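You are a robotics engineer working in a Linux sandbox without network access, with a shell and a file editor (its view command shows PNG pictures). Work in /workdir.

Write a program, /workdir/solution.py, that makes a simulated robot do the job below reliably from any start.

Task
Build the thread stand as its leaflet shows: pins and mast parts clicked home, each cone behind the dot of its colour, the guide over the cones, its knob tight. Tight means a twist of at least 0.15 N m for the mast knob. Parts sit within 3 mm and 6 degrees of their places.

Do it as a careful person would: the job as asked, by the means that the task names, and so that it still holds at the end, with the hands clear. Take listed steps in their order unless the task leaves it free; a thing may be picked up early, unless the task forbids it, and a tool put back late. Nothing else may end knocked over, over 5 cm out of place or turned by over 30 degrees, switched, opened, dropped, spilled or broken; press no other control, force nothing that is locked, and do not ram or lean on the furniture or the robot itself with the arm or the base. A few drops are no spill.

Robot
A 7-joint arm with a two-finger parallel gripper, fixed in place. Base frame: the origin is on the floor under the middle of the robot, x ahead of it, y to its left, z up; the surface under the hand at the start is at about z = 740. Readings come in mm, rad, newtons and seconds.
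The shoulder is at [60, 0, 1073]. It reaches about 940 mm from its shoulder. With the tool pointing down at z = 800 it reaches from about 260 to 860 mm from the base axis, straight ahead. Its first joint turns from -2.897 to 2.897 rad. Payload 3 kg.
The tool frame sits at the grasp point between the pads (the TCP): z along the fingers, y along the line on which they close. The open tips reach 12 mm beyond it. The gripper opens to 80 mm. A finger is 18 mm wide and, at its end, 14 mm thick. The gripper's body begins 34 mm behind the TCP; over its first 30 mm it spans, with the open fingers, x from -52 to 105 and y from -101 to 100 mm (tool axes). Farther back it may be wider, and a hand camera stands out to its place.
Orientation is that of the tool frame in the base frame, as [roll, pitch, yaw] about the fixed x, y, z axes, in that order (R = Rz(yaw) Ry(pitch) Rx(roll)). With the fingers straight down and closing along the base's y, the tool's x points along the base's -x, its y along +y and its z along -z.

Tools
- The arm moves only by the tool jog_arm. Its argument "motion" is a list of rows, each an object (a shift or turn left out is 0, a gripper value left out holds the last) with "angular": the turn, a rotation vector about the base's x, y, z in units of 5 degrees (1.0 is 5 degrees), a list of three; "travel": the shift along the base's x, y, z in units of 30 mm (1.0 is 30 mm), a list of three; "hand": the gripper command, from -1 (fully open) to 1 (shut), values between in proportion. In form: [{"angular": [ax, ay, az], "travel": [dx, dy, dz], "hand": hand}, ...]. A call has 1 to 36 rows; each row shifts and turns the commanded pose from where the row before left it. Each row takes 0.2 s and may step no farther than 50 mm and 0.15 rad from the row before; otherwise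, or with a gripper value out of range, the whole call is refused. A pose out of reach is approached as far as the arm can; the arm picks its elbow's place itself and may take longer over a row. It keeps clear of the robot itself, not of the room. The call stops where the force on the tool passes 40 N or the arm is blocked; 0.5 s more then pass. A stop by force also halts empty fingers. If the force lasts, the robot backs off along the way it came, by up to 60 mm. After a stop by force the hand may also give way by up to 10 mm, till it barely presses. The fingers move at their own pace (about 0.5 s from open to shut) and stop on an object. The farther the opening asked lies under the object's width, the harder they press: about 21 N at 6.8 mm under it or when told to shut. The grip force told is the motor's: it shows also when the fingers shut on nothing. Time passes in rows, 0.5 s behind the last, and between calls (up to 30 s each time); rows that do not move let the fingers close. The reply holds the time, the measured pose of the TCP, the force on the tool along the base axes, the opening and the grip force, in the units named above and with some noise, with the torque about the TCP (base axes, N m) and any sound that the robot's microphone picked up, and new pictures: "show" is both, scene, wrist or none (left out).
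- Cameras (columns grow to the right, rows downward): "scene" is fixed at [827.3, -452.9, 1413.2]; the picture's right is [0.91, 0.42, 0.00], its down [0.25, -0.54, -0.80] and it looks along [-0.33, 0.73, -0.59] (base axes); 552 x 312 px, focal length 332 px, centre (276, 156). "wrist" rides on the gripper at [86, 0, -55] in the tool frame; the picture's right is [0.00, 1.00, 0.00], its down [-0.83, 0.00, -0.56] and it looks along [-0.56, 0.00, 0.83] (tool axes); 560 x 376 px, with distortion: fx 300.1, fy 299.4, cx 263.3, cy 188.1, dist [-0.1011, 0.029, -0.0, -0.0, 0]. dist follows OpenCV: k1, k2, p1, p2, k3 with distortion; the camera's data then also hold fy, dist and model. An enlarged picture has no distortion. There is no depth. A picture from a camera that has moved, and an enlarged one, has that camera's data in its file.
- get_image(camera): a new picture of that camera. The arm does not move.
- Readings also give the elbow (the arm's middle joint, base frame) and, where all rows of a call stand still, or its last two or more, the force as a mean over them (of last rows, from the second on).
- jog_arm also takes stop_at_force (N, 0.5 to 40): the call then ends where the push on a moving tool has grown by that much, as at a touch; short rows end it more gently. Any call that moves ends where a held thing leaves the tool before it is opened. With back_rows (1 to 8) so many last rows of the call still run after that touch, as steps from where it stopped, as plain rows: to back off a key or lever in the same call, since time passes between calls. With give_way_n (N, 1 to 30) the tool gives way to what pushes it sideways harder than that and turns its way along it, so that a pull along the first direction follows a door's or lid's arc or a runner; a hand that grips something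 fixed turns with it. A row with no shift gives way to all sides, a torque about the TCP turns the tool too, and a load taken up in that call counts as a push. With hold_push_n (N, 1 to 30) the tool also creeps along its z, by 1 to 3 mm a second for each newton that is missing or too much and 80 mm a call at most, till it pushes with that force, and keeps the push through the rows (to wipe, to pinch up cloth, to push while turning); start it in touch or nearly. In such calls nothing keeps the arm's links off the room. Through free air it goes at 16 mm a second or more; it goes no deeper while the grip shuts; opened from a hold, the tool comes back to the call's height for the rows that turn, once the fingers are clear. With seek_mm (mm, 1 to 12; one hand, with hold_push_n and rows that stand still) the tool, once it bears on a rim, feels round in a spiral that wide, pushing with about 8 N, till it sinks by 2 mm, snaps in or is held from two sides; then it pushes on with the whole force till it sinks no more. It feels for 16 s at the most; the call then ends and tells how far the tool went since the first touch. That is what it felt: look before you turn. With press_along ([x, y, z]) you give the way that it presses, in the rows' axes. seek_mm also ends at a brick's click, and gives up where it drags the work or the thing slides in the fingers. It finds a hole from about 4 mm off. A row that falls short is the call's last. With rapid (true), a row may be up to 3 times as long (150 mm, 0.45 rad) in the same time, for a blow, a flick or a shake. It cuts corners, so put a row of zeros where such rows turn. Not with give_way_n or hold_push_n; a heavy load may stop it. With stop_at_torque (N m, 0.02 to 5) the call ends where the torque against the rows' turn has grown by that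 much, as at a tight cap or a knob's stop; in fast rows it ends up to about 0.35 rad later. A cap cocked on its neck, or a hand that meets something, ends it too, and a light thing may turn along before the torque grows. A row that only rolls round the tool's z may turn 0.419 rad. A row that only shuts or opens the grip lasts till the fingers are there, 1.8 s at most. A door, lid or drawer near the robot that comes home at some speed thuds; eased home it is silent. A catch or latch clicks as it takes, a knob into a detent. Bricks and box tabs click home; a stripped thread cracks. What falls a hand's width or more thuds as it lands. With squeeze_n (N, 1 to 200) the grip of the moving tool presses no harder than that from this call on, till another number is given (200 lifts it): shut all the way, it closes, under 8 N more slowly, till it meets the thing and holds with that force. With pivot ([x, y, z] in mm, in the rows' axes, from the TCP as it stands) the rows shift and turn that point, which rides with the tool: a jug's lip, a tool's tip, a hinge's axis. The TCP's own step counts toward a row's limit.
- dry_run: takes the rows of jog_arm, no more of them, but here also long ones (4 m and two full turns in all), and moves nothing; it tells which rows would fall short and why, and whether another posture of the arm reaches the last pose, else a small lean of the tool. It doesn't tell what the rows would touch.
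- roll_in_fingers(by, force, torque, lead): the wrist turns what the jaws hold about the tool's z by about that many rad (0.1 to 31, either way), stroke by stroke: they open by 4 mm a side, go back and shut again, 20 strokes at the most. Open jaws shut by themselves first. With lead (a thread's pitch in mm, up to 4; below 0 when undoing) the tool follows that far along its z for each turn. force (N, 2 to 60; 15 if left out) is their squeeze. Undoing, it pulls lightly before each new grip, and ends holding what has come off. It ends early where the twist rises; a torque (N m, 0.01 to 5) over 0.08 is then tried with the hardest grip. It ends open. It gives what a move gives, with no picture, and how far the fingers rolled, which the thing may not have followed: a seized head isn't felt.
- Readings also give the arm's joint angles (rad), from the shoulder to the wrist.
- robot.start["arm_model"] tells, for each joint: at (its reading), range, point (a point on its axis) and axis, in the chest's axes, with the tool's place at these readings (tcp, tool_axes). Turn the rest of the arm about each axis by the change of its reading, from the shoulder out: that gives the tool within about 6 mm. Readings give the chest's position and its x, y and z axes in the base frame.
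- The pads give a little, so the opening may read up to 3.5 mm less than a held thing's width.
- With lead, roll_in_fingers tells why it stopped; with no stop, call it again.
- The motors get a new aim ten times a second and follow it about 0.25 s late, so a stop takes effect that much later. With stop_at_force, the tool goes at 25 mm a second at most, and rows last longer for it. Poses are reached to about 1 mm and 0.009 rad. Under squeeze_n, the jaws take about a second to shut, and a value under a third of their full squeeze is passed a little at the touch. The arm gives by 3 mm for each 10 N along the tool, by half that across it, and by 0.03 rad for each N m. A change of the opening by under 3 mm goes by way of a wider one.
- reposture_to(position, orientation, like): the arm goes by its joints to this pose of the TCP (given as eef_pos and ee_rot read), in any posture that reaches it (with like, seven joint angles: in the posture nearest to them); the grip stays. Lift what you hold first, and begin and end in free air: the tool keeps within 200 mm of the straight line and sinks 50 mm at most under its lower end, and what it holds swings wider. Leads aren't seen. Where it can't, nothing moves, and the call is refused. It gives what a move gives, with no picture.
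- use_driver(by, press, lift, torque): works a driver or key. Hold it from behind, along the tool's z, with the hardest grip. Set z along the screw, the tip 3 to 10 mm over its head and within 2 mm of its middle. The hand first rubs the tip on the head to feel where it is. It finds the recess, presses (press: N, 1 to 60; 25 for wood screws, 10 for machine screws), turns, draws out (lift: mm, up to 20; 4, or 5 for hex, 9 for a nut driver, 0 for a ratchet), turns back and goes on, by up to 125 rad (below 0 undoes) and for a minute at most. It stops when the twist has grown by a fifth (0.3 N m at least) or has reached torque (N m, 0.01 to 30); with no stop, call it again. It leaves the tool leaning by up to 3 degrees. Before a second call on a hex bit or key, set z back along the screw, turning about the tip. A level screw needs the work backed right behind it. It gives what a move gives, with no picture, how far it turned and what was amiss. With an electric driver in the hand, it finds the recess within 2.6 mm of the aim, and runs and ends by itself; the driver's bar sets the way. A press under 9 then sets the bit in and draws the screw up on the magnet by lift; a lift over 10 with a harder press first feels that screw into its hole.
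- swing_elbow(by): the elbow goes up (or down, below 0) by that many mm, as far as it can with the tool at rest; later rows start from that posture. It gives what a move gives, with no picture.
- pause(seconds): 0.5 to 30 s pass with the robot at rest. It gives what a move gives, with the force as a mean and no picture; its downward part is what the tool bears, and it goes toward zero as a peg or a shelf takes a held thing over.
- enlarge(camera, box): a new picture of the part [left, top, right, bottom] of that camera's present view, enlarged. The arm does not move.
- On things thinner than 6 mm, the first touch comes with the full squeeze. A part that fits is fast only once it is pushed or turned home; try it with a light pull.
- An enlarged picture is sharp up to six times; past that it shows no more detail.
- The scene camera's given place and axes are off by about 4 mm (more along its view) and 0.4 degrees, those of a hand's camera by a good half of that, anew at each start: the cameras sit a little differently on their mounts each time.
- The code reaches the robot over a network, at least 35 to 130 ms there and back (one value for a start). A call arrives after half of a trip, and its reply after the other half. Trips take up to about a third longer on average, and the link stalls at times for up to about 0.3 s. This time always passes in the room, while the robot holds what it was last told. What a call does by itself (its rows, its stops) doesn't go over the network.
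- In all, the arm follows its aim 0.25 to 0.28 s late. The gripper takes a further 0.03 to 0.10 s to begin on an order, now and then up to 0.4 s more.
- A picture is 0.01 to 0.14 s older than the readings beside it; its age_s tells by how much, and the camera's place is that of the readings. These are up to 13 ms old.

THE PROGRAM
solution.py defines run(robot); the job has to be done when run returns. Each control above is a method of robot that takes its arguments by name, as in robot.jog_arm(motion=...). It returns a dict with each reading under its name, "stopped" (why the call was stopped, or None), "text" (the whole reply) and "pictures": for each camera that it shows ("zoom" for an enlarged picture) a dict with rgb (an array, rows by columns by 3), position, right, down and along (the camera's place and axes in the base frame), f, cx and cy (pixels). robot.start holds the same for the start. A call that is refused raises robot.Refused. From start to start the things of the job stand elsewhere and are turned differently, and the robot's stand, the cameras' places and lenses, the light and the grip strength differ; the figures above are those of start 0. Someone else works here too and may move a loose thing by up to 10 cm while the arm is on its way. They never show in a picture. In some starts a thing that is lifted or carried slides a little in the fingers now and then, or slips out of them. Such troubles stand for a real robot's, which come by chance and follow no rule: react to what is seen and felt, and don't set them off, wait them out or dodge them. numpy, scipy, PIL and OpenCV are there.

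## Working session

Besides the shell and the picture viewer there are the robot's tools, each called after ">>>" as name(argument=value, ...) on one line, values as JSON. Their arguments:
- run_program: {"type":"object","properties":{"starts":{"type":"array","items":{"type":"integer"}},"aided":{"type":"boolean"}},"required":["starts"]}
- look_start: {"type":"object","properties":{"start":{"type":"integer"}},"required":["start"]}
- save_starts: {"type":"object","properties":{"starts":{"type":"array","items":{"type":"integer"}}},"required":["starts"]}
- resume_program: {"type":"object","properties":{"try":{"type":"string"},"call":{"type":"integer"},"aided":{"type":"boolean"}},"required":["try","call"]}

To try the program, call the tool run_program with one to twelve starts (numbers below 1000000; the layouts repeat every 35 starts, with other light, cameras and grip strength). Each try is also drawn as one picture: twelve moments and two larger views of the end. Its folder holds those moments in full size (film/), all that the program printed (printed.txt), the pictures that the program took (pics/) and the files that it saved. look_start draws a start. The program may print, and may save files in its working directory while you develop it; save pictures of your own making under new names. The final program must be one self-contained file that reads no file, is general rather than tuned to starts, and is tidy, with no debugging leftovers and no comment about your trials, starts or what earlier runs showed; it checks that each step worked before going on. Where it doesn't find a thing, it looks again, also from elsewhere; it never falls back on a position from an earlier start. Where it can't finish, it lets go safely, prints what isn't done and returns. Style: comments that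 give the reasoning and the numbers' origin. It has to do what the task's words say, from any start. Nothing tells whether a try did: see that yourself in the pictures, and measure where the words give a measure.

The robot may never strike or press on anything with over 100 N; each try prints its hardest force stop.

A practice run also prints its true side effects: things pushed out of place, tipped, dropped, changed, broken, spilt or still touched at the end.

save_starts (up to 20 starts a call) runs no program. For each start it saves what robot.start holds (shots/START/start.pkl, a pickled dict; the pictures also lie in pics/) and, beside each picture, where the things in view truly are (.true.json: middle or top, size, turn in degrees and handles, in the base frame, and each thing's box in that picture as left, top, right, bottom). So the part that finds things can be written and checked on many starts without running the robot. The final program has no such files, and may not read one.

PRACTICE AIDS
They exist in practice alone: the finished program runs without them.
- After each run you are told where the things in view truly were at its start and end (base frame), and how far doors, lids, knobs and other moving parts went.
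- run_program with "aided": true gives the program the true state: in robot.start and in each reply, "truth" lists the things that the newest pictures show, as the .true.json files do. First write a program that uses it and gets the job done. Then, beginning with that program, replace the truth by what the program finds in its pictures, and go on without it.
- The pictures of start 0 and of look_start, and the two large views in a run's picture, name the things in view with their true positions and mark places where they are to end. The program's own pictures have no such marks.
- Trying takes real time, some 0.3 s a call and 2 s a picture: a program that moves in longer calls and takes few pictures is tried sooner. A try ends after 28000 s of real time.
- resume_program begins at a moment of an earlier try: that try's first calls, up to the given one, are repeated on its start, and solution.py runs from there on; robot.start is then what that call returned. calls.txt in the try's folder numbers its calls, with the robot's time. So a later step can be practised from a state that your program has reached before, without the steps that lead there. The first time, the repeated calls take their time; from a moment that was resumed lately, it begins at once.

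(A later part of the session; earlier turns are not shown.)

```bash
cd /workdir; cat src/0_head.txt src/b_parts.py src/d_arm.py
```

```text
"""Builds the thread stand of the leaflet with one arm and its hand camera.

The leaflet's order: four pins, four cone holders, four cones (each behind the dot of its colour), four caps,
the black mast, its extension, the guide and the knob.

The program finds the base plate, trues the camera on the plate's holes and dots, and takes stock of the kit by
fitting the parts' edges to its pictures. For each step it looks at the part again from two sides, plans a grasp
from which the part can also be seated without the hand touching anything, sees how the part sits in the fingers,
and lines it up with its seat. Pins and mast parts count as home when they click or resist a pull, parts that
slide on when a picture shows them in place, the knob when it bears 0.25 N m. A part that has been moved or has
slipped is searched for; one that can't be taken as it lies is first righted on a free place of the board.
"""

# The kit, as measured with the hand camera. Heights count from the bench, which the task puts at 740.
BENCH = 740.0
BOARD_TOP = BENCH + 9
PLATE_TOP = BOARD_TOP + 23.2
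PIN_PLACES = (-99, -33, 33, 99)  # along the plate; its frame lies in its top, in the middle of the pin row
DOT_ROW, MAST_ROW = -38, 54      # in front of and behind the pin row

BOARD = Shape(boxes=[((-400, -150, -9), (400, 150, 0))], step=10)
LEAFLET = Shape(boxes=[((-212, 0, 0), (212, 3, 299))], step=8)
LEAFLET_LEAN = 30
# Dots and holes place the plate better than its rim, which blurs into its side.
PLATE = Shape(boxes=[((-140, -50, -23.2), (140, 74, 0))], edged=False, squares=[(0, MAST_ROW, 0, 10.9)], step=1.5,
              rings=[(x, y, z, r) for x in PIN_PLACES for y, z, r in ((0, 0, 4.85), (DOT_ROW, 0.6, 7.25))])


class Rack(Shape):
    """A wooden block with slots along it that parts stand in."""

    paint = "wood"

    def __init__(self, length, slots):
        super().__init__(boxes=[((-length / 2, -16, 0), (length / 2, 16, 20.5))], step=3)
        self.slots = slots
        self.core = lattice(np.linspace(4 - length / 2, length / 2 - 4, 12), (-11, 11), [20])


PIN_RACK, MAST_RACK = Rack(190, (-75, -25, 25, 75)), Rack(150, (-35, 35))


class Part(Shape):
    """A kind of part.

    paint: its colour class, None for steel; sides: in how many turns it fits, 0 for any; grip: where the
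    fingers take it, as deep as the palm and the ground allow; width: their opening there; lies: its tilts
    when toppled.
    """

    def __init__(self, name, count, paint, sides, grip, width, lies, **geometry):
        super().__init__(**geometry)
        self.name, self.count, self.paint, self.sides = name, count, paint, sides
        self.grip, self.width, self.lies = np.array(grip, float), width, lies
        inside = lattice(*[np.linspace(a, b, int((b - a) / 2) + 2) for a, b in zip(self.low, self.high)])
        inside = inside[self.distance(inside) < -3]
        self.core = inside[np.linspace(0, len(inside) - 1, 40).astype(int)]
        self.hull = np.vstack([self.creases[::len(self.creases) // 50 + 1, :3], (0, 0, 0)])
        if len(self.profile) and np.diff(self.profile[:, 0]).max() > 50:
            self.hull = np.vstack([self.hull, self.skin(20)])   # its flank may lie on a rack or an edge


PIN = Part("pin", 4, None, 0, (0, 0, 103), 8.7, [90],
           profile=[(0, 3.8), (0.8, 4.5), (117.5, 4.5), (123, 2.3)], rings=[(0, 0, 0.8, 4.5), (0, 0, 123, 2.3)])
HOLDER = Part("cone holder", 4, "dark", 0, (0, 0, 22), 29.8, [112, 180],
              profile=[(0, 24.9), (3.7, 24.9), (3.71, 16.4), (34, 12.7)],
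              rings=[(0, 0, 0, 24.9), (0, 0, 3.7, 24.9), (0, 0, 3.71, 16.4), (0, 0, 34, 12.7), (0, 0, 34, 4.9)])
CONE = Part("cone", 4, "thread", 0, (0, 0, 48), 37.3, [96, 180], step=2.5,
            profile=[(0, 23), (6, 22.4), (65, 16.2), (69, 11), (75, 11)],
            rings=[(0, 0, 0, 23), (0, 0, 6, 22.4), (0, 0, 69, 11), (0, 0, 75, 11), (0, 0, 75, 8.3)])
CAP = Part("cap", 4, "white", 0, (0, 0, 13.5), 30.0, [90],
           profile=[(0, 15.8), (12, 15.8)], rings=[(0, 0, z, r) for z in (0, 12) for r in (15.8, 5.2)])
MAST = Part("black mast", 1, "dark", 4, (0, 0, 108), 16.8, [90], step=3,
            boxes=[post(10, 0, 18), post(16.7, 18, 134)], squares=[(0, 0, 134, 10.9)])
EXTENSION = Part("mast extension", 1, None, 4, (0, 0, 87), 9.4, [90], profile=[(106, 2.5), (113, 2.5), (114, 1.8)],
                 boxes=[post(10, 0, 94), post(8, 94, 105)], rings=[(0, 0, 114, 1.8)])
# The guide's frame lies under its square hole; the bar is MAST_ROW in front of it, over the pins.
GUIDE = Part("guide", 1, "white", 1, (0, -9, 13.5), 21.4, [], step=3,
             boxes=[((-112, -62, 0), (112, -46, 14)), ((-11, -46, 0), (11, 11, 14))],
             rings=[(x, -MAST_ROW, z, 2.5) for x in PIN_PLACES for z in (0, 14)],
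             squares=[(0, 0, z, 8.6) for z in (0, 14)])
KNOB = Part("knob", 1, "dark", 0, (0, 0, 17.5), 23.0, [90, 180], step=1.5,
            profile=[(0, 6), (1.7, 6), (1.71, 11.7), (15.7, 11.7)], rings=[(0, 0, 1.71, 11.7), (0, 0, 15.7, 11.6)])
SLIM, SQUAT = (PIN, MAST, EXTENSION), (HOLDER, CONE, CAP, KNOB)
PARTS = GUIDE, CONE, MAST, HOLDER, CAP, KNOB, PIN, EXTENSION   # those easiest to tell come first


class Trouble(Exception):
    """A step went wrong in a way that looking again may mend."""


class Lost(Exception):
    """A part can't be found, however long the hunt."""


SHOULDER = np.array([60.0, 0.0, 1073.0])
FINGERS_DOWN = np.diag([-1.0, 1.0, -1.0])
FOREARM, FOREARM_RADIUS = lattice((0, -50, -100, -150), (-50, 0, 50)), 55


def tool_axes(heading, lean=0.0):
    """Fingers down and the camera looking along the heading; a lean above 0 tips the fingers that way."""
    return turn(Z, heading) @ turn(Y, -lean) @ FINGERS_DOWN


def wrist_roll(T):
    """How far the hand is turned from facing away from the shoulder; the last joint allows -119 to 209."""
    level = swing(T[:3, 2], -Z) @ T[:3, :3]
    return wrap(bearing(-level[:, 0]) - bearing(T[:3, 3] - SHOULDER) - 45) + 45


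def wrist_point(T):
    """Where forearm and wrist meet: by the arm model 207 behind the TCP and 88 off the tool's axis."""
    behind = T[:3, 3] - 207 * T[:3, 2]
    outward = unit((behind - SHOULDER) * (1, 1, 0))
    return behind - 88 * unit(outward - (outward @ T[:3, 2]) * T[:3, 2])


def forearm_axes(wrist, lower=0.0):
    """Along the forearm, turned that many degrees down; to its left; and its underside.

    The forearm is 393 long and the upper arm 327; the elbow is taken to stand straight up.
    """
    x, y, z = wrist - SHOULDER
    level, span = math.hypot(x, y), math.hypot(x, y, z)
    dip = math.acos(min(1.0, (span ** 2 + 393 ** 2 - 327 ** 2) / (2 * 393 * span))) - math.atan2(z, level)
    c, s, x, y = math.cos(dip + math.radians(lower)), math.sin(dip + math.radians(lower)), x / level, y / level
    return np.array([[c * x, c * y, -s], [-y, x, 0], [-s * x, -s * y, -c]])


def forearm(T):
    wrist = wrist_point(T)
    return wrist + FOREARM @ forearm_axes(wrist)[:2]


def reachable(T, spare=15.0):
    """Whether the arm can put the tool there; spare: mm to keep in hand, and a like share of the joints' range."""
    wrist = wrist_point(T)
    # The arm is straight with its wrist 719 from the shoulder, and folded at 230.
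    if not 235 + spare < math.dist(wrist, SHOULDER) < 719 - spare:
        return False
    # The hand has to hang under the fifth joint's axis, which dips 12 degrees more than the forearm.
    # In line with it, the wrist rolls over and ends up against its stops.
    axes = forearm_axes(wrist, 12)
    _, left, under = axes @ T[:3, 2]
    if under < 0.03 + 0.008 * spare + 0.25 * abs(left):
        return False
    rolls = wrist_roll(T), math.degrees(math.atan2(-axes[0] @ T[:3, 1], -axes[0] @ T[:3, 0]))
    return all(abs(wrap(roll - 45)) < 162 - spare / 2 for roll in rolls)


def between(A, B, step):
    """Poses from A to B, a row apart. The hand rolls the way that its last joint allows."""
    headings = [wrist_roll(T) + bearing(T[:3, 3] - SHOULDER) for T in (A, B)]
    leans = [Rotation.from_matrix(swing(-Z, T[:3, 2])).as_rotvec() for T in (A, B)]
    turning = np.hypot(np.radians(headings[1] - headings[0]), np.linalg.norm(leans[1] - leans[0]))
    count = int(max(np.linalg.norm(B[:3, 3] - A[:3, 3]) / step, turning / min(0.125, step / 100))) + 1
    return [pose(A[:3, 3] + s * (B[:3, 3] - A[:3, 3]),
                 Rotation.from_rotvec(leans[0] + s * (leans[1] - leans[0])).as_matrix()
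                 @ tool_axes(headings[0] + s * (headings[1] - headings[0])))
            for s in np.arange(1, count + 1) / count]


class Arm:
    """The robot's controls, in poses."""

    def __init__(self, robot):
        self.robot = robot
        self.mount, self.white, self.leeway = np.zeros(6), None, 0.0
        self.snapped = False    # whether a snap was heard since this was last cleared
        self.note(robot.start)
        self.first = self.T, robot.start["pictures"]["wrist"]
        self.at_rest = True

    def note(self, reply):
        self.reply = reply
        self.T = pose(reply["eef_pos"], Rotation.from_euler("xyz", reply["ee_rot"]).as_matrix())
        self.opening = reply["grip_width"]
        self.snapped |= "snap" in reply.get("text", "")
        return reply

    @property
    def place(self):
        return self.T[:3, 3]

    @property
    def empty(self):
        """Shut fingers with nothing between them."""
        return self.opening < 3

    def jog(self, rows, **options):
        self.at_rest = False
        return self.note(self.robot.jog_arm(motion=rows, **options))

    def rest(self):
        """The arm creeps by up to 1 mm more after a move; pictures and fine moves wait for that."""
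        if not self.at_rest:
            self.note(self.robot.pause(seconds=0.5))
            self.at_rest = True

    def follow(self, poses, opening=None, step=45.0, **options):
        """Go through the poses; give why the arm stopped early, if it did."""
        way = [self.T]
        for goal in poses:
            # The arm follows 0.25 s late: still rows keep it from cutting the corner.
            way += way[-1:] * 2 * (len(way) > 1) + between(way[-1], goal, step)
        rows = [{"travel": list((B[:3, 3] - A[:3, 3]) / 30), "angular": list(rotation(A, B) / 5)}
                for A, B in zip(way, way[1:])]
        if opening is not None:
            rows[0]["hand"] = 1 - opening / 40
        for first in range(0, len(rows), 36):
            if self.jog(rows[first:first + 36], **options)["stopped"]:
                return self.reply["stopped"]
            goal = way[min(first + 36, len(rows))]
            if "out of reach" in self.reply["text"] and (math.dist(goal[:3, 3], self.place) > 6
                                                         or np.linalg.norm(rotation(self.T, goal)) > 4):
                return "the arm falls short"
        return None

    def move(self, *poses, **options):
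        stopped = self.follow(poses, **options)
        if stopped:
            raise Trouble(stopped)

    def settle(self, T, within=0.6, point=np.zeros(3)):
        """Correct until a point riding with the tool is level with its place; each move errs by about 1 mm."""
        for _ in range(5):
            self.rest()
            off = carry(T, point) - carry(self.T, point)
            askew = np.linalg.norm(rotation(self.T, T)) > 0.7
            if np.linalg.norm(off[:2]) < within and abs(off[2]) < within + 0.7 and not askew:
                return
            if askew:
                self.move(T, step=20)
            else:
                self.move(shifted(self.T, off), step=20)

    def tidy_posture(self):
        """Move by move the elbow drifts sideways and the shoulder winds up, till a joint is at its stop."""
        outward, left, _ = forearm_axes(wrist_point(self.T))
        if abs((self.reply["elbow"] - SHOULDER) @ left) > 60:
            self.at_rest = False
            self.note(self.robot.swing_elbow(by=150))
        first, second = np.degrees(self.reply["joint angles"][:2])
        # With the upper arm upright, the first and third joints turn against each other and the hand stays put.
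        if abs(wrap(first - bearing(outward))) > 35 and abs(second) < 12:
            self.reposture(self.T)

    def unwind(self):
        """Should the wrist or the shoulder have rolled over after all, set them right, high above the bench."""
        first, _, _, _, fifth, sixth, _ = np.degrees(self.reply["joint angles"])
        heading = bearing(self.place - SHOULDER)
        if abs(wrap(first - heading)) > 100 or abs(fifth) > 100 or sixth < -10:
            self.follow([shifted(self.T, Z * max(0, BENCH + 440 - self.place[2]))])
            if self.place[2] > BENCH + 340:
                self.reposture(pose(SHOULDER + turn(Z, heading) @ (520, 0, 100), tool_axes(heading)))

    def reposture(self, T):
        """Go there by the joints, to the posture with the elbow up and the wrist unrolled."""
        usual = np.radians([bearing(wrist_point(T) - SHOULDER), 0, 0, 115, 0, 70, -wrist_roll(T)])
        self.at_rest = False
        self.note(self.robot.reposture_to(position=list(T[:3, 3]), like=list(usual),
                                          orientation=list(Rotation.from_matrix(T[:3, :3]).as_euler("xyz"))))

    def grip(self, opening):
        self.jog([{"hand": 1 - min(opening, 80) / 40}])

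    def touch_down(self, T, beyond):
        """Sink to a pose, or up to that far beyond it, till the tool touches something; slowly near the end."""
        if not self.follow([shifted(T, 8 * Z)], step=8, stop_at_force=3):
            self.follow([shifted(T, -beyond * Z)], step=2.5, stop_at_force=3)

    def press(self, force, rows=10, **options):
        """Creep straight down until the tool pushes with that force."""
        self.jog([{}] * rows, hold_push_n=force, press_along=[0, 0, -1], **options)

    def roll(self, by, **options):
        """Turn the knob between the fingers; its stud is 5 thick, an M5 with a pitch of 0.8."""
        return self.note(self.robot.roll_in_fingers(by=by, force=20, lead=0.8 * np.sign(by), **options))

    def tighten(self):
        """Turn till the twist is well over the 0.15 N m asked for; give the angle that took, 0 if it never is."""
        rolled = 0.0
        for _ in range(5):
            rolled += abs(self.roll(31, torque=0.25)["fingers rolled"])
            if self.reply["stopped"]:
                return max(rolled, 0.01) * ("torque asked for" in self.reply["stopped"])
        return 0.0

    def camera(self, T=None):
        """The hand camera as it is with the tool at T."""
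        camera = Camera(self.first[1], self.mount)
        motion = (self.T if T is None else T) @ np.linalg.inv(self.first[0])
        camera.eye, camera.axes = carry(motion, camera.eye), motion[:3, :3] @ camera.axes
        return camera

    def look(self, points=None, screen=()):
        """A hand camera picture, enlarged (sharp up to six times) to just hold the points."""
        self.rest()
        if points is None:
            picture = self.robot.get_image(camera="wrist")["pictures"]["wrist"]
        else:
            camera = self.camera()
            pixels = np.clip(camera.project(points), 0, camera.size)
            low, high = pixels.min(0), pixels.max(0)
            half = camera.size / 2 * np.clip(((high - low) / camera.size).max(), 1 / 6, 1)
            middle = np.clip((low + high) / 2, half, camera.size - half)
            box = np.r_[middle - half, middle + half]
            picture = self.robot.enlarge(camera="wrist", box=[float(v) for v in box])["pictures"]["zoom"]
        view = View(picture, self.mount, self.T, self.opening)
        view.white, view.leeway, view.screen = self.white, self.leeway, list(screen)
        return view

    def facing(self, target, heading, dip, distance):
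        """The tool pose at which the camera looks at the target along a heading, dip degrees down."""
        T = pose(axes=tool_axes(heading, 55.8 - dip))   # the camera dips 55.8 with the fingers straight down
        camera = self.camera(T)
        return shifted(T, target - distance * camera.axes[:, 2] - camera.eye)


def around(shape, T, margin):
    """The corners of a part's box, with a margin."""
    return carry(T, lattice(*zip(shape.low - margin, shape.high + margin)))
```

```bash
cd /workdir; cat src/h_plan.py src/j_bench.py
```

```text
class Seat:
    """Where a part belongs.

    on: the thing that takes it; offset: its final place in that thing's frame; depth: how far above that
    it first meets the thing; push: the force that seats it; fall: how far it may slide by itself, down a pin.
    """

    def __init__(self, on, offset, depth, push=0.0, fall=0.0, axes=np.eye(3)):
        self.on, self.offset, self.depth, self.push, self.fall = on, pose(offset, axes), depth, push, fall

    @property
    def T(self):
        return self.on.T @ self.offset


class Step:
    """One part of the stand: its seat, the part as it will sit there, and for a cone the dot it goes behind."""

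    def __init__(self, part, seat, dot=None):
        self.part, self.seat, self.dot = part, seat, dot
        self.thing = Thing(part, seat.T, 0.5)


def spins(part):
    return range(0, 360, 360 // part.sides if part.sides else 15)


class Grasp:
    """A tool pose that takes a part.

    way: what tells apart the holds that it gives; aside: how far the closing fingers first drag the part,
    as a vector; span: the opening that the part just fills; grounded: whether the tips are set on the ground
    before they close.
    """

    def __init__(self, T, cost, way, aside, span, grounded):
        self.T, self.cost, self.way, self.aside, self.span, self.grounded = T, cost, way, aside, span, grounded
        self.opening = None


def on_pad(T, line):
    """For how many mm a line of points on a part, 1 mm apart, lies against the pads."""
    points = (line - T[:3, 3]) @ T[:3, :3]
    return ((np.abs(points[:, 0]) < 9) & (np.abs(points[:, 2] - 1.5) < 10.5)).sum()


def grasps(thing, floors, awkward):
    """The ways to take a part; upright and deep is cheap.

    Awkward ones are for a part that is fenced in or at the end of the reach: the hand may then be
    canted, stand beside the part, take it by its top and stretch out almost fully.
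    """
    part = thing.shape
    line = carry(thing.T, lattice([part.grip[0]], [part.grip[1]], np.arange(0.5, part.height)))
    if thing.toppled:
        most = 95 if part is HOLDER else 180    # beyond that the fingers would close on its flange
        pitches = range(-most, most + 1, 10 if awkward else 5)
        rises = range(0, 25 - int(part.grip[2]), -15) if part in SLIM else [0]    # anywhere along it
        cants, offsets = ((0, -15, 15, -30, 30), (0, -15, 15)) if awkward else ([0], [0])
    elif awkward:
        pitches, rises, cants, offsets = range(-35, 36, 5), (0, 5, 10), range(-20, 21, 5), (0, -10, 10, -20, 20)
    else:
        pitches, rises, cants, offsets = range(-70, 71, 5), [0], [0], [0]
    for spin, pitch, cant in itertools.product((90, 270) if part is GUIDE else spins(part), pitches, cants):
        R = thing.T[:3, :3] @ turn(Z, spin) @ turn(X, cant) @ tool_axes(0, pitch)
        tilt, sideways = angle(R[:, 2], -Z), abs(90 - angle(R[:, 1], Z))
        if tilt > 62 or sideways > 25:
            continue
        flank = thing.T[:3, :3] @ turn(Z, spin) @ Y * part.width / 2
        for rise, offset in itertools.product(rises, offsets):
            # The hand pitches about the lower half of its pads, and rises till its tips clear the ground.
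            aside = offset * unit(flank * (1, 1, 0))
            T = pose(carry(thing.T, part.grip + (rise - 6) * Z) - 6 * R[:, 2] + aside, R)
            if not reachable(T, 5 if awkward else 15):
                continue
            spread = part.width / 2 + np.linspace(0, 21 + abs(offset), 4)
            tips = carry(T, lattice((-9, 0, 9), np.r_[spread, -spread], [12]))[:, None] + lattice((-3, 3), (-3, 3), [0])
            lift = (ground(tips, floors) + 2.0 - tips[..., 2]).max()
            T = shifted(T, Z * max(0.0, lift))
            # A thin thing that lies flat is only caught with the tips set on the ground.
            grounded = part in SLIM and lift > 0
            contact = min(on_pad(shifted(T, -2 * grounded * Z), line + by)
                          for by in (aside + flank, aside - flank, -np.sign(offset) * flank))
            if contact >= 5 + 3 * grounded:
                # A part that points away from the camera hides its own foot and its seat.
                cost = (0.6 * abs(pitch) + 1.5 * max(0, -20 - pitch) + 0.5 * tilt + sideways + 0.4 * max(0, -rise)
                        + 4 * max(0, 10 - contact) + 0.4 * abs(offset) + 8 * (not reachable(T, 9)))
                skew = abs(cant) * thing.toppled    # the closing fingers turn it by that much
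                yield Grasp(T, cost + skew, (spin if part is GUIDE else 0, pitch, rise), aside,
                            part.width + 2 * abs(offset) + 0.45 * skew, grounded)


def releases(load, seat):
    """The tool poses that put the load on its seat, each with a cost."""
    part = load.shape
    for spin in spins(part):
        T = seat.T @ pose(axes=turn(Z, spin)) @ np.linalg.inv(load.T)
        yield 0, T
        if part in SQUAT and seat.on.shape is BOARD and angle(T[:3, 2], -Z) > 22:
            # It may be set on its rim, tipped by up to 24 degrees so as to spare the hand as much: it falls flat.
            for by in 12, 24:
                U = pose(axes=turn(np.cross(Z, T[:3, 2]), by) @ T[:3, :3])
                flat, tipped = (carry(V @ load.T, part.hull) for V in (T, U))
                yield by / 2, shifted(U, (flat - tipped)[tipped[:, 2].argmin()])


def plan_release(load, seat, things, roll):
    """The best (cost, tool pose) at which to let go of the load at its seat, or None."""
    part = load.shape
    if part is KNOB and seat.push and angle(load.T[:3, 2], -Z) > 8:
        return None    # it is turned about the tool's axis
    skin = hand_skin(part.width + 10)
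    options = []
    for cost, T in releases(load, seat):
        if reachable(T) and reachable(shifted(T, Z * (seat.depth + 40))):
            # Room to roll either way is worth more than a short way; the knob needs it for its strokes.
            options.append((cost + 0.02 * abs(wrist_roll(T) - roll) + 0.2 * max(0, abs(wrist_roll(T) - 45) - 110), T))
    best = None
    for cost, T in sorted(options, key=lambda option: option[0]):
        lowest = None
        for fall in np.arange(seat.fall, -1, -3.0):
            if not best or cost + 0.3 * fall < best[0]:
                spare = room(shifted(T, Z * fall), skin, things)
                if spare < 0:
                    break
                lowest = cost + 0.3 * fall + (0 if seat.fall > 5 else max(0, 4 - spare)), shifted(T, Z * fall)
        if lowest and (not best or lowest[0] < best[0]) and all(
                room(shifted(T, Z * up), skin, things) >= 0 for up in np.arange(seat.fall + 15, seat.depth + 40, 15)):
            best = lowest
    return best


APPROACH = 55.0   # the hand's last look is from this far back along its fingers


def backed(T, by=APPROACH):
    return shifted(T, -by * T[:3, 2])


def plan_grasp(thing, seat, floors, others, roll, avoid=(), least=0.0, awkward=False):
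    """The best grasp from which a part can be put on a seat (if one is given), or None.

    avoid: tool poses that have failed; least: the room that the hand must have to spare.
    """
    part = thing.shape
    options = list(grasps(thing, floors, awkward))
    for grasp in options:
        failed = any(np.abs(grasp.T - bad)[:3, :3].max() < 0.3 for bad in avoid)
        grasp.cost += 0.03 * abs(wrist_roll(grasp.T) - roll) + 30 * failed
    ends, best, best_cost = {}, None, np.inf
    for grasp in sorted(options, key=lambda grasp: grasp.cost):
        T = grasp.T
        way = [T] + [backed(T, by) for by in (15, 35, APPROACH)] + [shifted(T, Z * up) for up in (20, 40)]
        if grasp.cost >= best_cost:
            break
        if not all(reachable(U, 5) for U in way):
            continue
        dragged = carry(thing.T, part.hull) + grasp.aside + 2 * Z
        if grasp.aside.any() and any(other.distance(dragged).min() < 0 for other in floors + others):
            continue
        for gap, penalty in ((14, 0), (8, 8)):
            opening = min(80, round(grasp.span + gap))
            skin = hand_skin(opening)
            if room(T, skin, others) < least or room(T, skin, [Thing(part, thing.T)] + floors) < 0:
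                continue
            spare = min(room(U, skin, others) for U in way)
            cost = grasp.cost + penalty + 2.5 * max(0, 8 - spare)
            if spare < least or cost >= best_cost:
                continue
            if seat:
                if grasp.way not in ends:
                    ends[grasp.way] = plan_release(Thing(part, np.linalg.inv(T) @ thing.T), seat, floors + others, roll)
                cost += ends[grasp.way][0] if ends[grasp.way] else np.inf
            if cost < best_cost:
                best, best_cost, grasp.opening = grasp, cost, opening
    return best
class Bench:
    """What is known of the things on the bench, and the looking that keeps it true."""

    def __init__(self, arm):
        self.arm = arm
        self.plate = self.board = None
        self.frame = None             # the plate's pose as first found: x runs along the bench
        self.extent = [-410, 440]     # of the board and the loose parts along it
        self.floors = [block(pose(Z * BENCH), (-2000, -2000, -99), (2000, 2000, 0))]
        self.fixed, self.loose, self.built = [], [], []
        self.dots, self.phantoms = [], []
        self.load = None              # what the fingers hold, in the tool frame
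        self.last_seen = None         # where to look first for a part that has gone
        self.vain = 0                 # how many hunts have found nothing

    def things(self, but=None):
        return [thing for thing in self.floors + self.fixed + self.loose + self.built if thing is not but]

    def bounds(self):
        """Walls may stand at the bench's ends: the hand goes no farther along it than the kit makes it."""
        places = [carry(np.linalg.inv(self.frame), thing.middle)[0] for thing in self.loose]
        self.extent = [min(places + self.extent), max(places + self.extent)]
        return [block(self.frame, (-2000, -900, -99), (self.extent[0] - 120, 900, 900)),
                block(self.frame, (self.extent[1] + 120, -900, -99), (2000, 900, 900))]

    def skin(self, opening):
        """Points on the hand and on what it holds, while the fingers go to that opening."""
        skin = hand_skin(max(self.arm.opening, opening or 0))
        if self.load:
            return np.vstack([skin, np.insert(carry(self.load.T, self.load.shape.skin()), 3, 1.0, 1)])
        return skin

    def travel(self, goal, opening=None, step=45.0):
        way = route(self.arm.T, goal, self.skin(opening), self.things())
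        if way is None:
            raise Trouble("no free way")
        self.arm.move(*way, opening=opening, step=step if len(way) == 1 else 45.0)
        self.arm.tidy_posture()

    def go_see(self, points, distance, dip, apart=()):
        """Take the camera to where it sees the points well, along a line apart from the given ones."""
        arm, target = self.arm, points.mean(0)
        options = []
        for heading, steep in lattice(range(0, 360, 15), range(dip - 32, min(dip + 17, 90), 8)):
            T = arm.facing(target, heading, steep, distance)
            if reachable(T):
                eye = arm.camera(T).eye
                options.append((abs(steep - dip) + 0.06 * abs(wrist_roll(T) - wrist_roll(arm.T))
                                + 80 * hidden(points, eye, self.fixed + self.built + self.floors[2:]).mean()
                                + sum(max(0, 40 - angle(target - eye, line)) for line in apart), T))
        # The hand keeps over the tallest loose part, wherever that may have been put.
        cover = block(pose(Z * (BOARD_TOP + MAST.height)), (-2000, -2000, -99), (2000, 2000, 0))
        opening = None if self.load else 80
        obstacles, skin = self.things() + self.bounds() + [cover], self.skin(opening)
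        failures = 0
        for _, T in sorted(options, key=lambda option: option[0]):
            if failures < 4 and room(T, skin, obstacles) > 5:
                try:
                    return self.travel(T, opening)
                except Trouble:
                    failures += 1
        raise Trouble("no place to look from")

    def look_at(self, thing, margin=14):
        return self.arm.look(around(thing.shape, thing.T, margin), self.things(but=thing))

    def strike(self, thing):
        """Take a loose part off the books: it has gone, or it never was more than a likeness."""
        self.loose.remove(thing)
        self.phantoms.append(thing)
        self.last_seen = thing.middle

    def confirm(self, thing, views):
        """Bring a loose part's pose up to date, if it is still there."""
        T, quality = locate(thing, views[-1:], self.floors)
        if quality < CONVINCING:
            self.strike(thing)
            raise Trouble("it is not where it was")
        thing.T = T
        if len(views) > 1:
            # The earlier view fixes the range, unless the part was moved in between.
            T, quality = locate(thing, views, self.floors, span=2)
            if quality > CONVINCING and np.linalg.norm(T[:3, 3] - thing.T[:3, 3]) < 3:
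                thing.T = T

    def inspect(self, thing):
        """Confirm a loose part by a close look from two sides."""
        views = []
        for _ in range(2):
            self.go_see(carry(thing.T, thing.shape.core), 270, 64, [thing.middle - view.eye for view in views])
            views.append(self.look_at(thing, 30))
            self.confirm(thing, views)
        if thing.shape in SLIM and thing.toppled:
            thing.T = locate(thing, views, self.floors, span=2, ends=True)[0]

    def find_plate(self):
        """Sweep the hand camera round, starting where the scene camera is aimed."""
        arm = self.arm
        scene = Camera(arm.robot.start["pictures"]["scene"], np.zeros(6))
        aim = bearing(scene.on_level(scene.size / 2, BENCH) - SHOULDER)
        arm.move(shifted(arm.T, Z * max(0, BENCH + 320 - arm.place[2])))
        for by, radius in [(by, radius) for radius in (570, 450, 660) for by in (0, -30, 30, -60, 60)]:
            T = arm.facing(SHOULDER * (1, 1, 0) + turn(Z, aim + by) @ X * radius + Z * PLATE_TOP, aim + by, 70, 410)
            if reachable(T):
                arm.move(T)
                arm.tidy_posture()
                view = arm.look()
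                plate = find_plate(view)
                if plate is not None:
                    return plate, view
        raise Trouble("the base plate is not to be seen")

    def overview(self, dip=80):
        """Wide pictures of the whole bench within reach."""
        views = []
        for x, y in ((-130, -90), (-370, -90), (-370, 130), (-130, 130), (130, 130), (390, 130), (390, -90), (130, -90)):
            try:
                self.go_see(carry(self.frame, [(x, y, -20)]), 400, dip)
                views.append(self.arm.look())
            except Trouble:
                continue
        return views

    def survey(self):
        """Find the plate, true the camera on it, then find everything else."""
        arm = self.arm
        T, first = self.find_plate()
        self.frame = T
        close = []
        for by, dip, distance in ((0, 88, 260), (55, 60, 300), (0, 48, 330), (-55, 60, 300)):
            goal = arm.facing(T[:3, 3], bearing(T[:3, 1]) + by, dip, distance)
            if reachable(goal, 5) and not arm.follow([goal]):
                arm.tidy_posture()
                close.append(arm.look(around(PLATE, T, 5)))
        # Until the leaflet is placed, the hand keeps above its height behind the plate.
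        self.fixed = [block(T, (-900, 130, -99), (900, 900, 235))]
        views = [first] + self.overview()
        marks = carry(T, PLATE.creases[:, :3])
        arm.mount, T = calibrate(close + [view for view in views if view.shows(view.project(marks)).mean() > 0.8], T)
        arm.white = white_of(T, views)
        for view in views:
            view.remount(arm.mount)
            view.white = arm.white
        self.dots = [hue(carry(T, lattice(x + np.arange(-3, 4), [DOT_ROW], [0])), views) for x in PIN_PLACES]
        self.plate, self.board = Thing(PLATE, T), Thing(BOARD, find_board(T, views))
        self.floors += [self.board, self.plate]
        # The leaflet's stand fills the room under its slanted face.
        self.fixed = [block(find_leaflet(self.board.T, views), LEAFLET.low, LEAFLET.high + 90 * Y, 3.0)]
        self.take_stock(views, self.spots(), [GUIDE, CONE, HOLDER, CAP, KNOB])
        self.stock_racks(views)
        if any(self.missing(part) for part in PARTS):
            self.take_stock(views + self.overview(dip=64), self.spots(), PARTS)

    def stock_racks(self, views):
        """Steel is faint from afar, but its racks aren't. Each slot gets a close look before it is emptied."""
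        for rack, steel in ((PIN_RACK, PIN), (MAST_RACK, EXTENSION)):
            T = find_rack(rack, self.board.T, views, self.floors[2:])
            if T is not None:
                self.floors.append(Thing(rack, T, 1.0))
                for foot in (T @ pose(X * slot) for slot in rack.slots):
                    if rack is MAST_RACK and self.missing(MAST) and coloured(MAST, foot, views) > 0.55:
                        self.loose.append(Thing(MAST, shifted(foot, 3 * Z), 2.0))   # it hangs on its shoulder
                    elif self.missing(steel):
                        self.loose.append(Thing(steel, foot, 2.0))

    def find_stand(self):
        """The plate lies loose: find it afresh by its dots, and with it all that is built on it."""
        for distance in (400, 480):
            self.go_see(carry(self.plate.T, lattice(PIN_PLACES, [DOT_ROW], [0])), distance, 60)
            T = find_plate(self.arm.look(), self.plate.T, self.built)
            if T is not None:
                motion = T @ np.linalg.inv(self.plate.T)
                if np.abs(carry(motion, around(PLATE, self.plate.T, 0)) - around(PLATE, self.plate.T, 0)).max() > 2:
                    for thing in [self.plate] + self.built:
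                        thing.T = motion @ thing.T
                return

    def free_places(self, part, axes, things):
        """The three freest places on the board for a part turned that way, as offsets from the board."""
        hull = (part.hull - part.middle) @ axes.T
        spots = lattice(np.arange(-360, 361, 20.0), np.arange(-120, 121, 20.0), [-hull[:, 2].min()])
        spots = spots[box_distance(spots[:, None, :2] + hull[:, :2], BOARD.low[:2], BOARD.high[:2]).max(1) < -15]
        points = carry(self.board.T, spots[:, None] + hull)
        # Tall neighbours are in the way of the hand's body, which is 100 wider than the fingers.
        gaps = np.min([thing.distance(points).min(1) - 40 * (thing.middle[2] > BOARD_TOP + 30) for thing in things], 0)
        worth = np.minimum(gaps, 70) - 0.1 * np.abs(np.hypot(*points[:, 0, :2].T) - 560)
        if part in SLIM:
            worth -= np.maximum(0, part.height + BOARD.low[1] - spots[:, 1])   # it may fall over, and off the bench
        worth[gaps < 20] = -np.inf
        for _ in range(3):
            best = worth.argmax()
            if worth[best] > -np.inf:
                yield spots[best] - axes @ part.middle
            worth[np.linalg.norm(spots - spots[best], axis=1) < 70] = -np.inf

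    def spots(self, centre=None, radius=0.0):
        spots = carry(self.frame, lattice(np.arange(-570, 601, 30.0), np.arange(-220, 350, 30.0), [0]))
        return spots if centre is None else spots[np.linalg.norm((spots - centre)[:, :2], axis=1) < radius]

    def dot_of(self, thing):
        """The number of the dot whose colour a cone has; None for other parts."""
        return None if thing.hue is None else int(np.argmin(np.abs(wrap(thing.hue - np.array(self.dots)))))

    def missing(self, part):
        return part.count - sum(thing.shape is part for thing in self.loose + self.built)

    def take_stock(self, views, spots, parts, fallen=False):
        """Add the parts that are missing from the books and show in these views."""
        for part in filter(self.missing, parts):
            for thing in discover(part, views, spots, self.floors, self.things(), self.missing(part), fallen,
                                  self.phantoms):
                self.loose.append(thing)
                thing.credit = 4 if fallen else math.inf
                if part is CONE:
                    thing.hue = hue(carry(thing.T, part.core), views)

    def look_around(self, centre):
        """Pictures of a stretch of bench from three sides."""
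        centre = np.r_[centre[:2], BOARD_TOP + 30]
        views = []
        for dip in (80, 56, 56):
            self.go_see(centre[None], 310, dip, [centre - view.eye for view in views])
            views.append(self.arm.look())
        return views

    def hunt(self, part):
        """Look for a part that has gone: near where it was, then all over the bench."""
        known = len(self.loose)
        if self.missing(part) and self.last_seen is not None:
            self.take_stock(self.look_around(self.last_seen), self.spots(self.last_seen, 190), [part], fallen=True)
        if self.missing(part):
            self.take_stock(self.overview(dip=72 - 8 * (self.vain % 3)), self.spots(), [part], fallen=True)
        if self.missing(part):
            # It may lie in a light that spoils its colour, or have been struck off wrongly: be less strict.
            self.vain += 1
            self.arm.leeway, self.phantoms = min(0.12, 0.04 * self.vain), []
            if self.vain > 7:
                raise Lost(f"a {part.name} is nowhere to be seen")
        for thing in self.loose[known:]:
            if part in SLIM and thing.toppled:
                self.inspect(thing)
```

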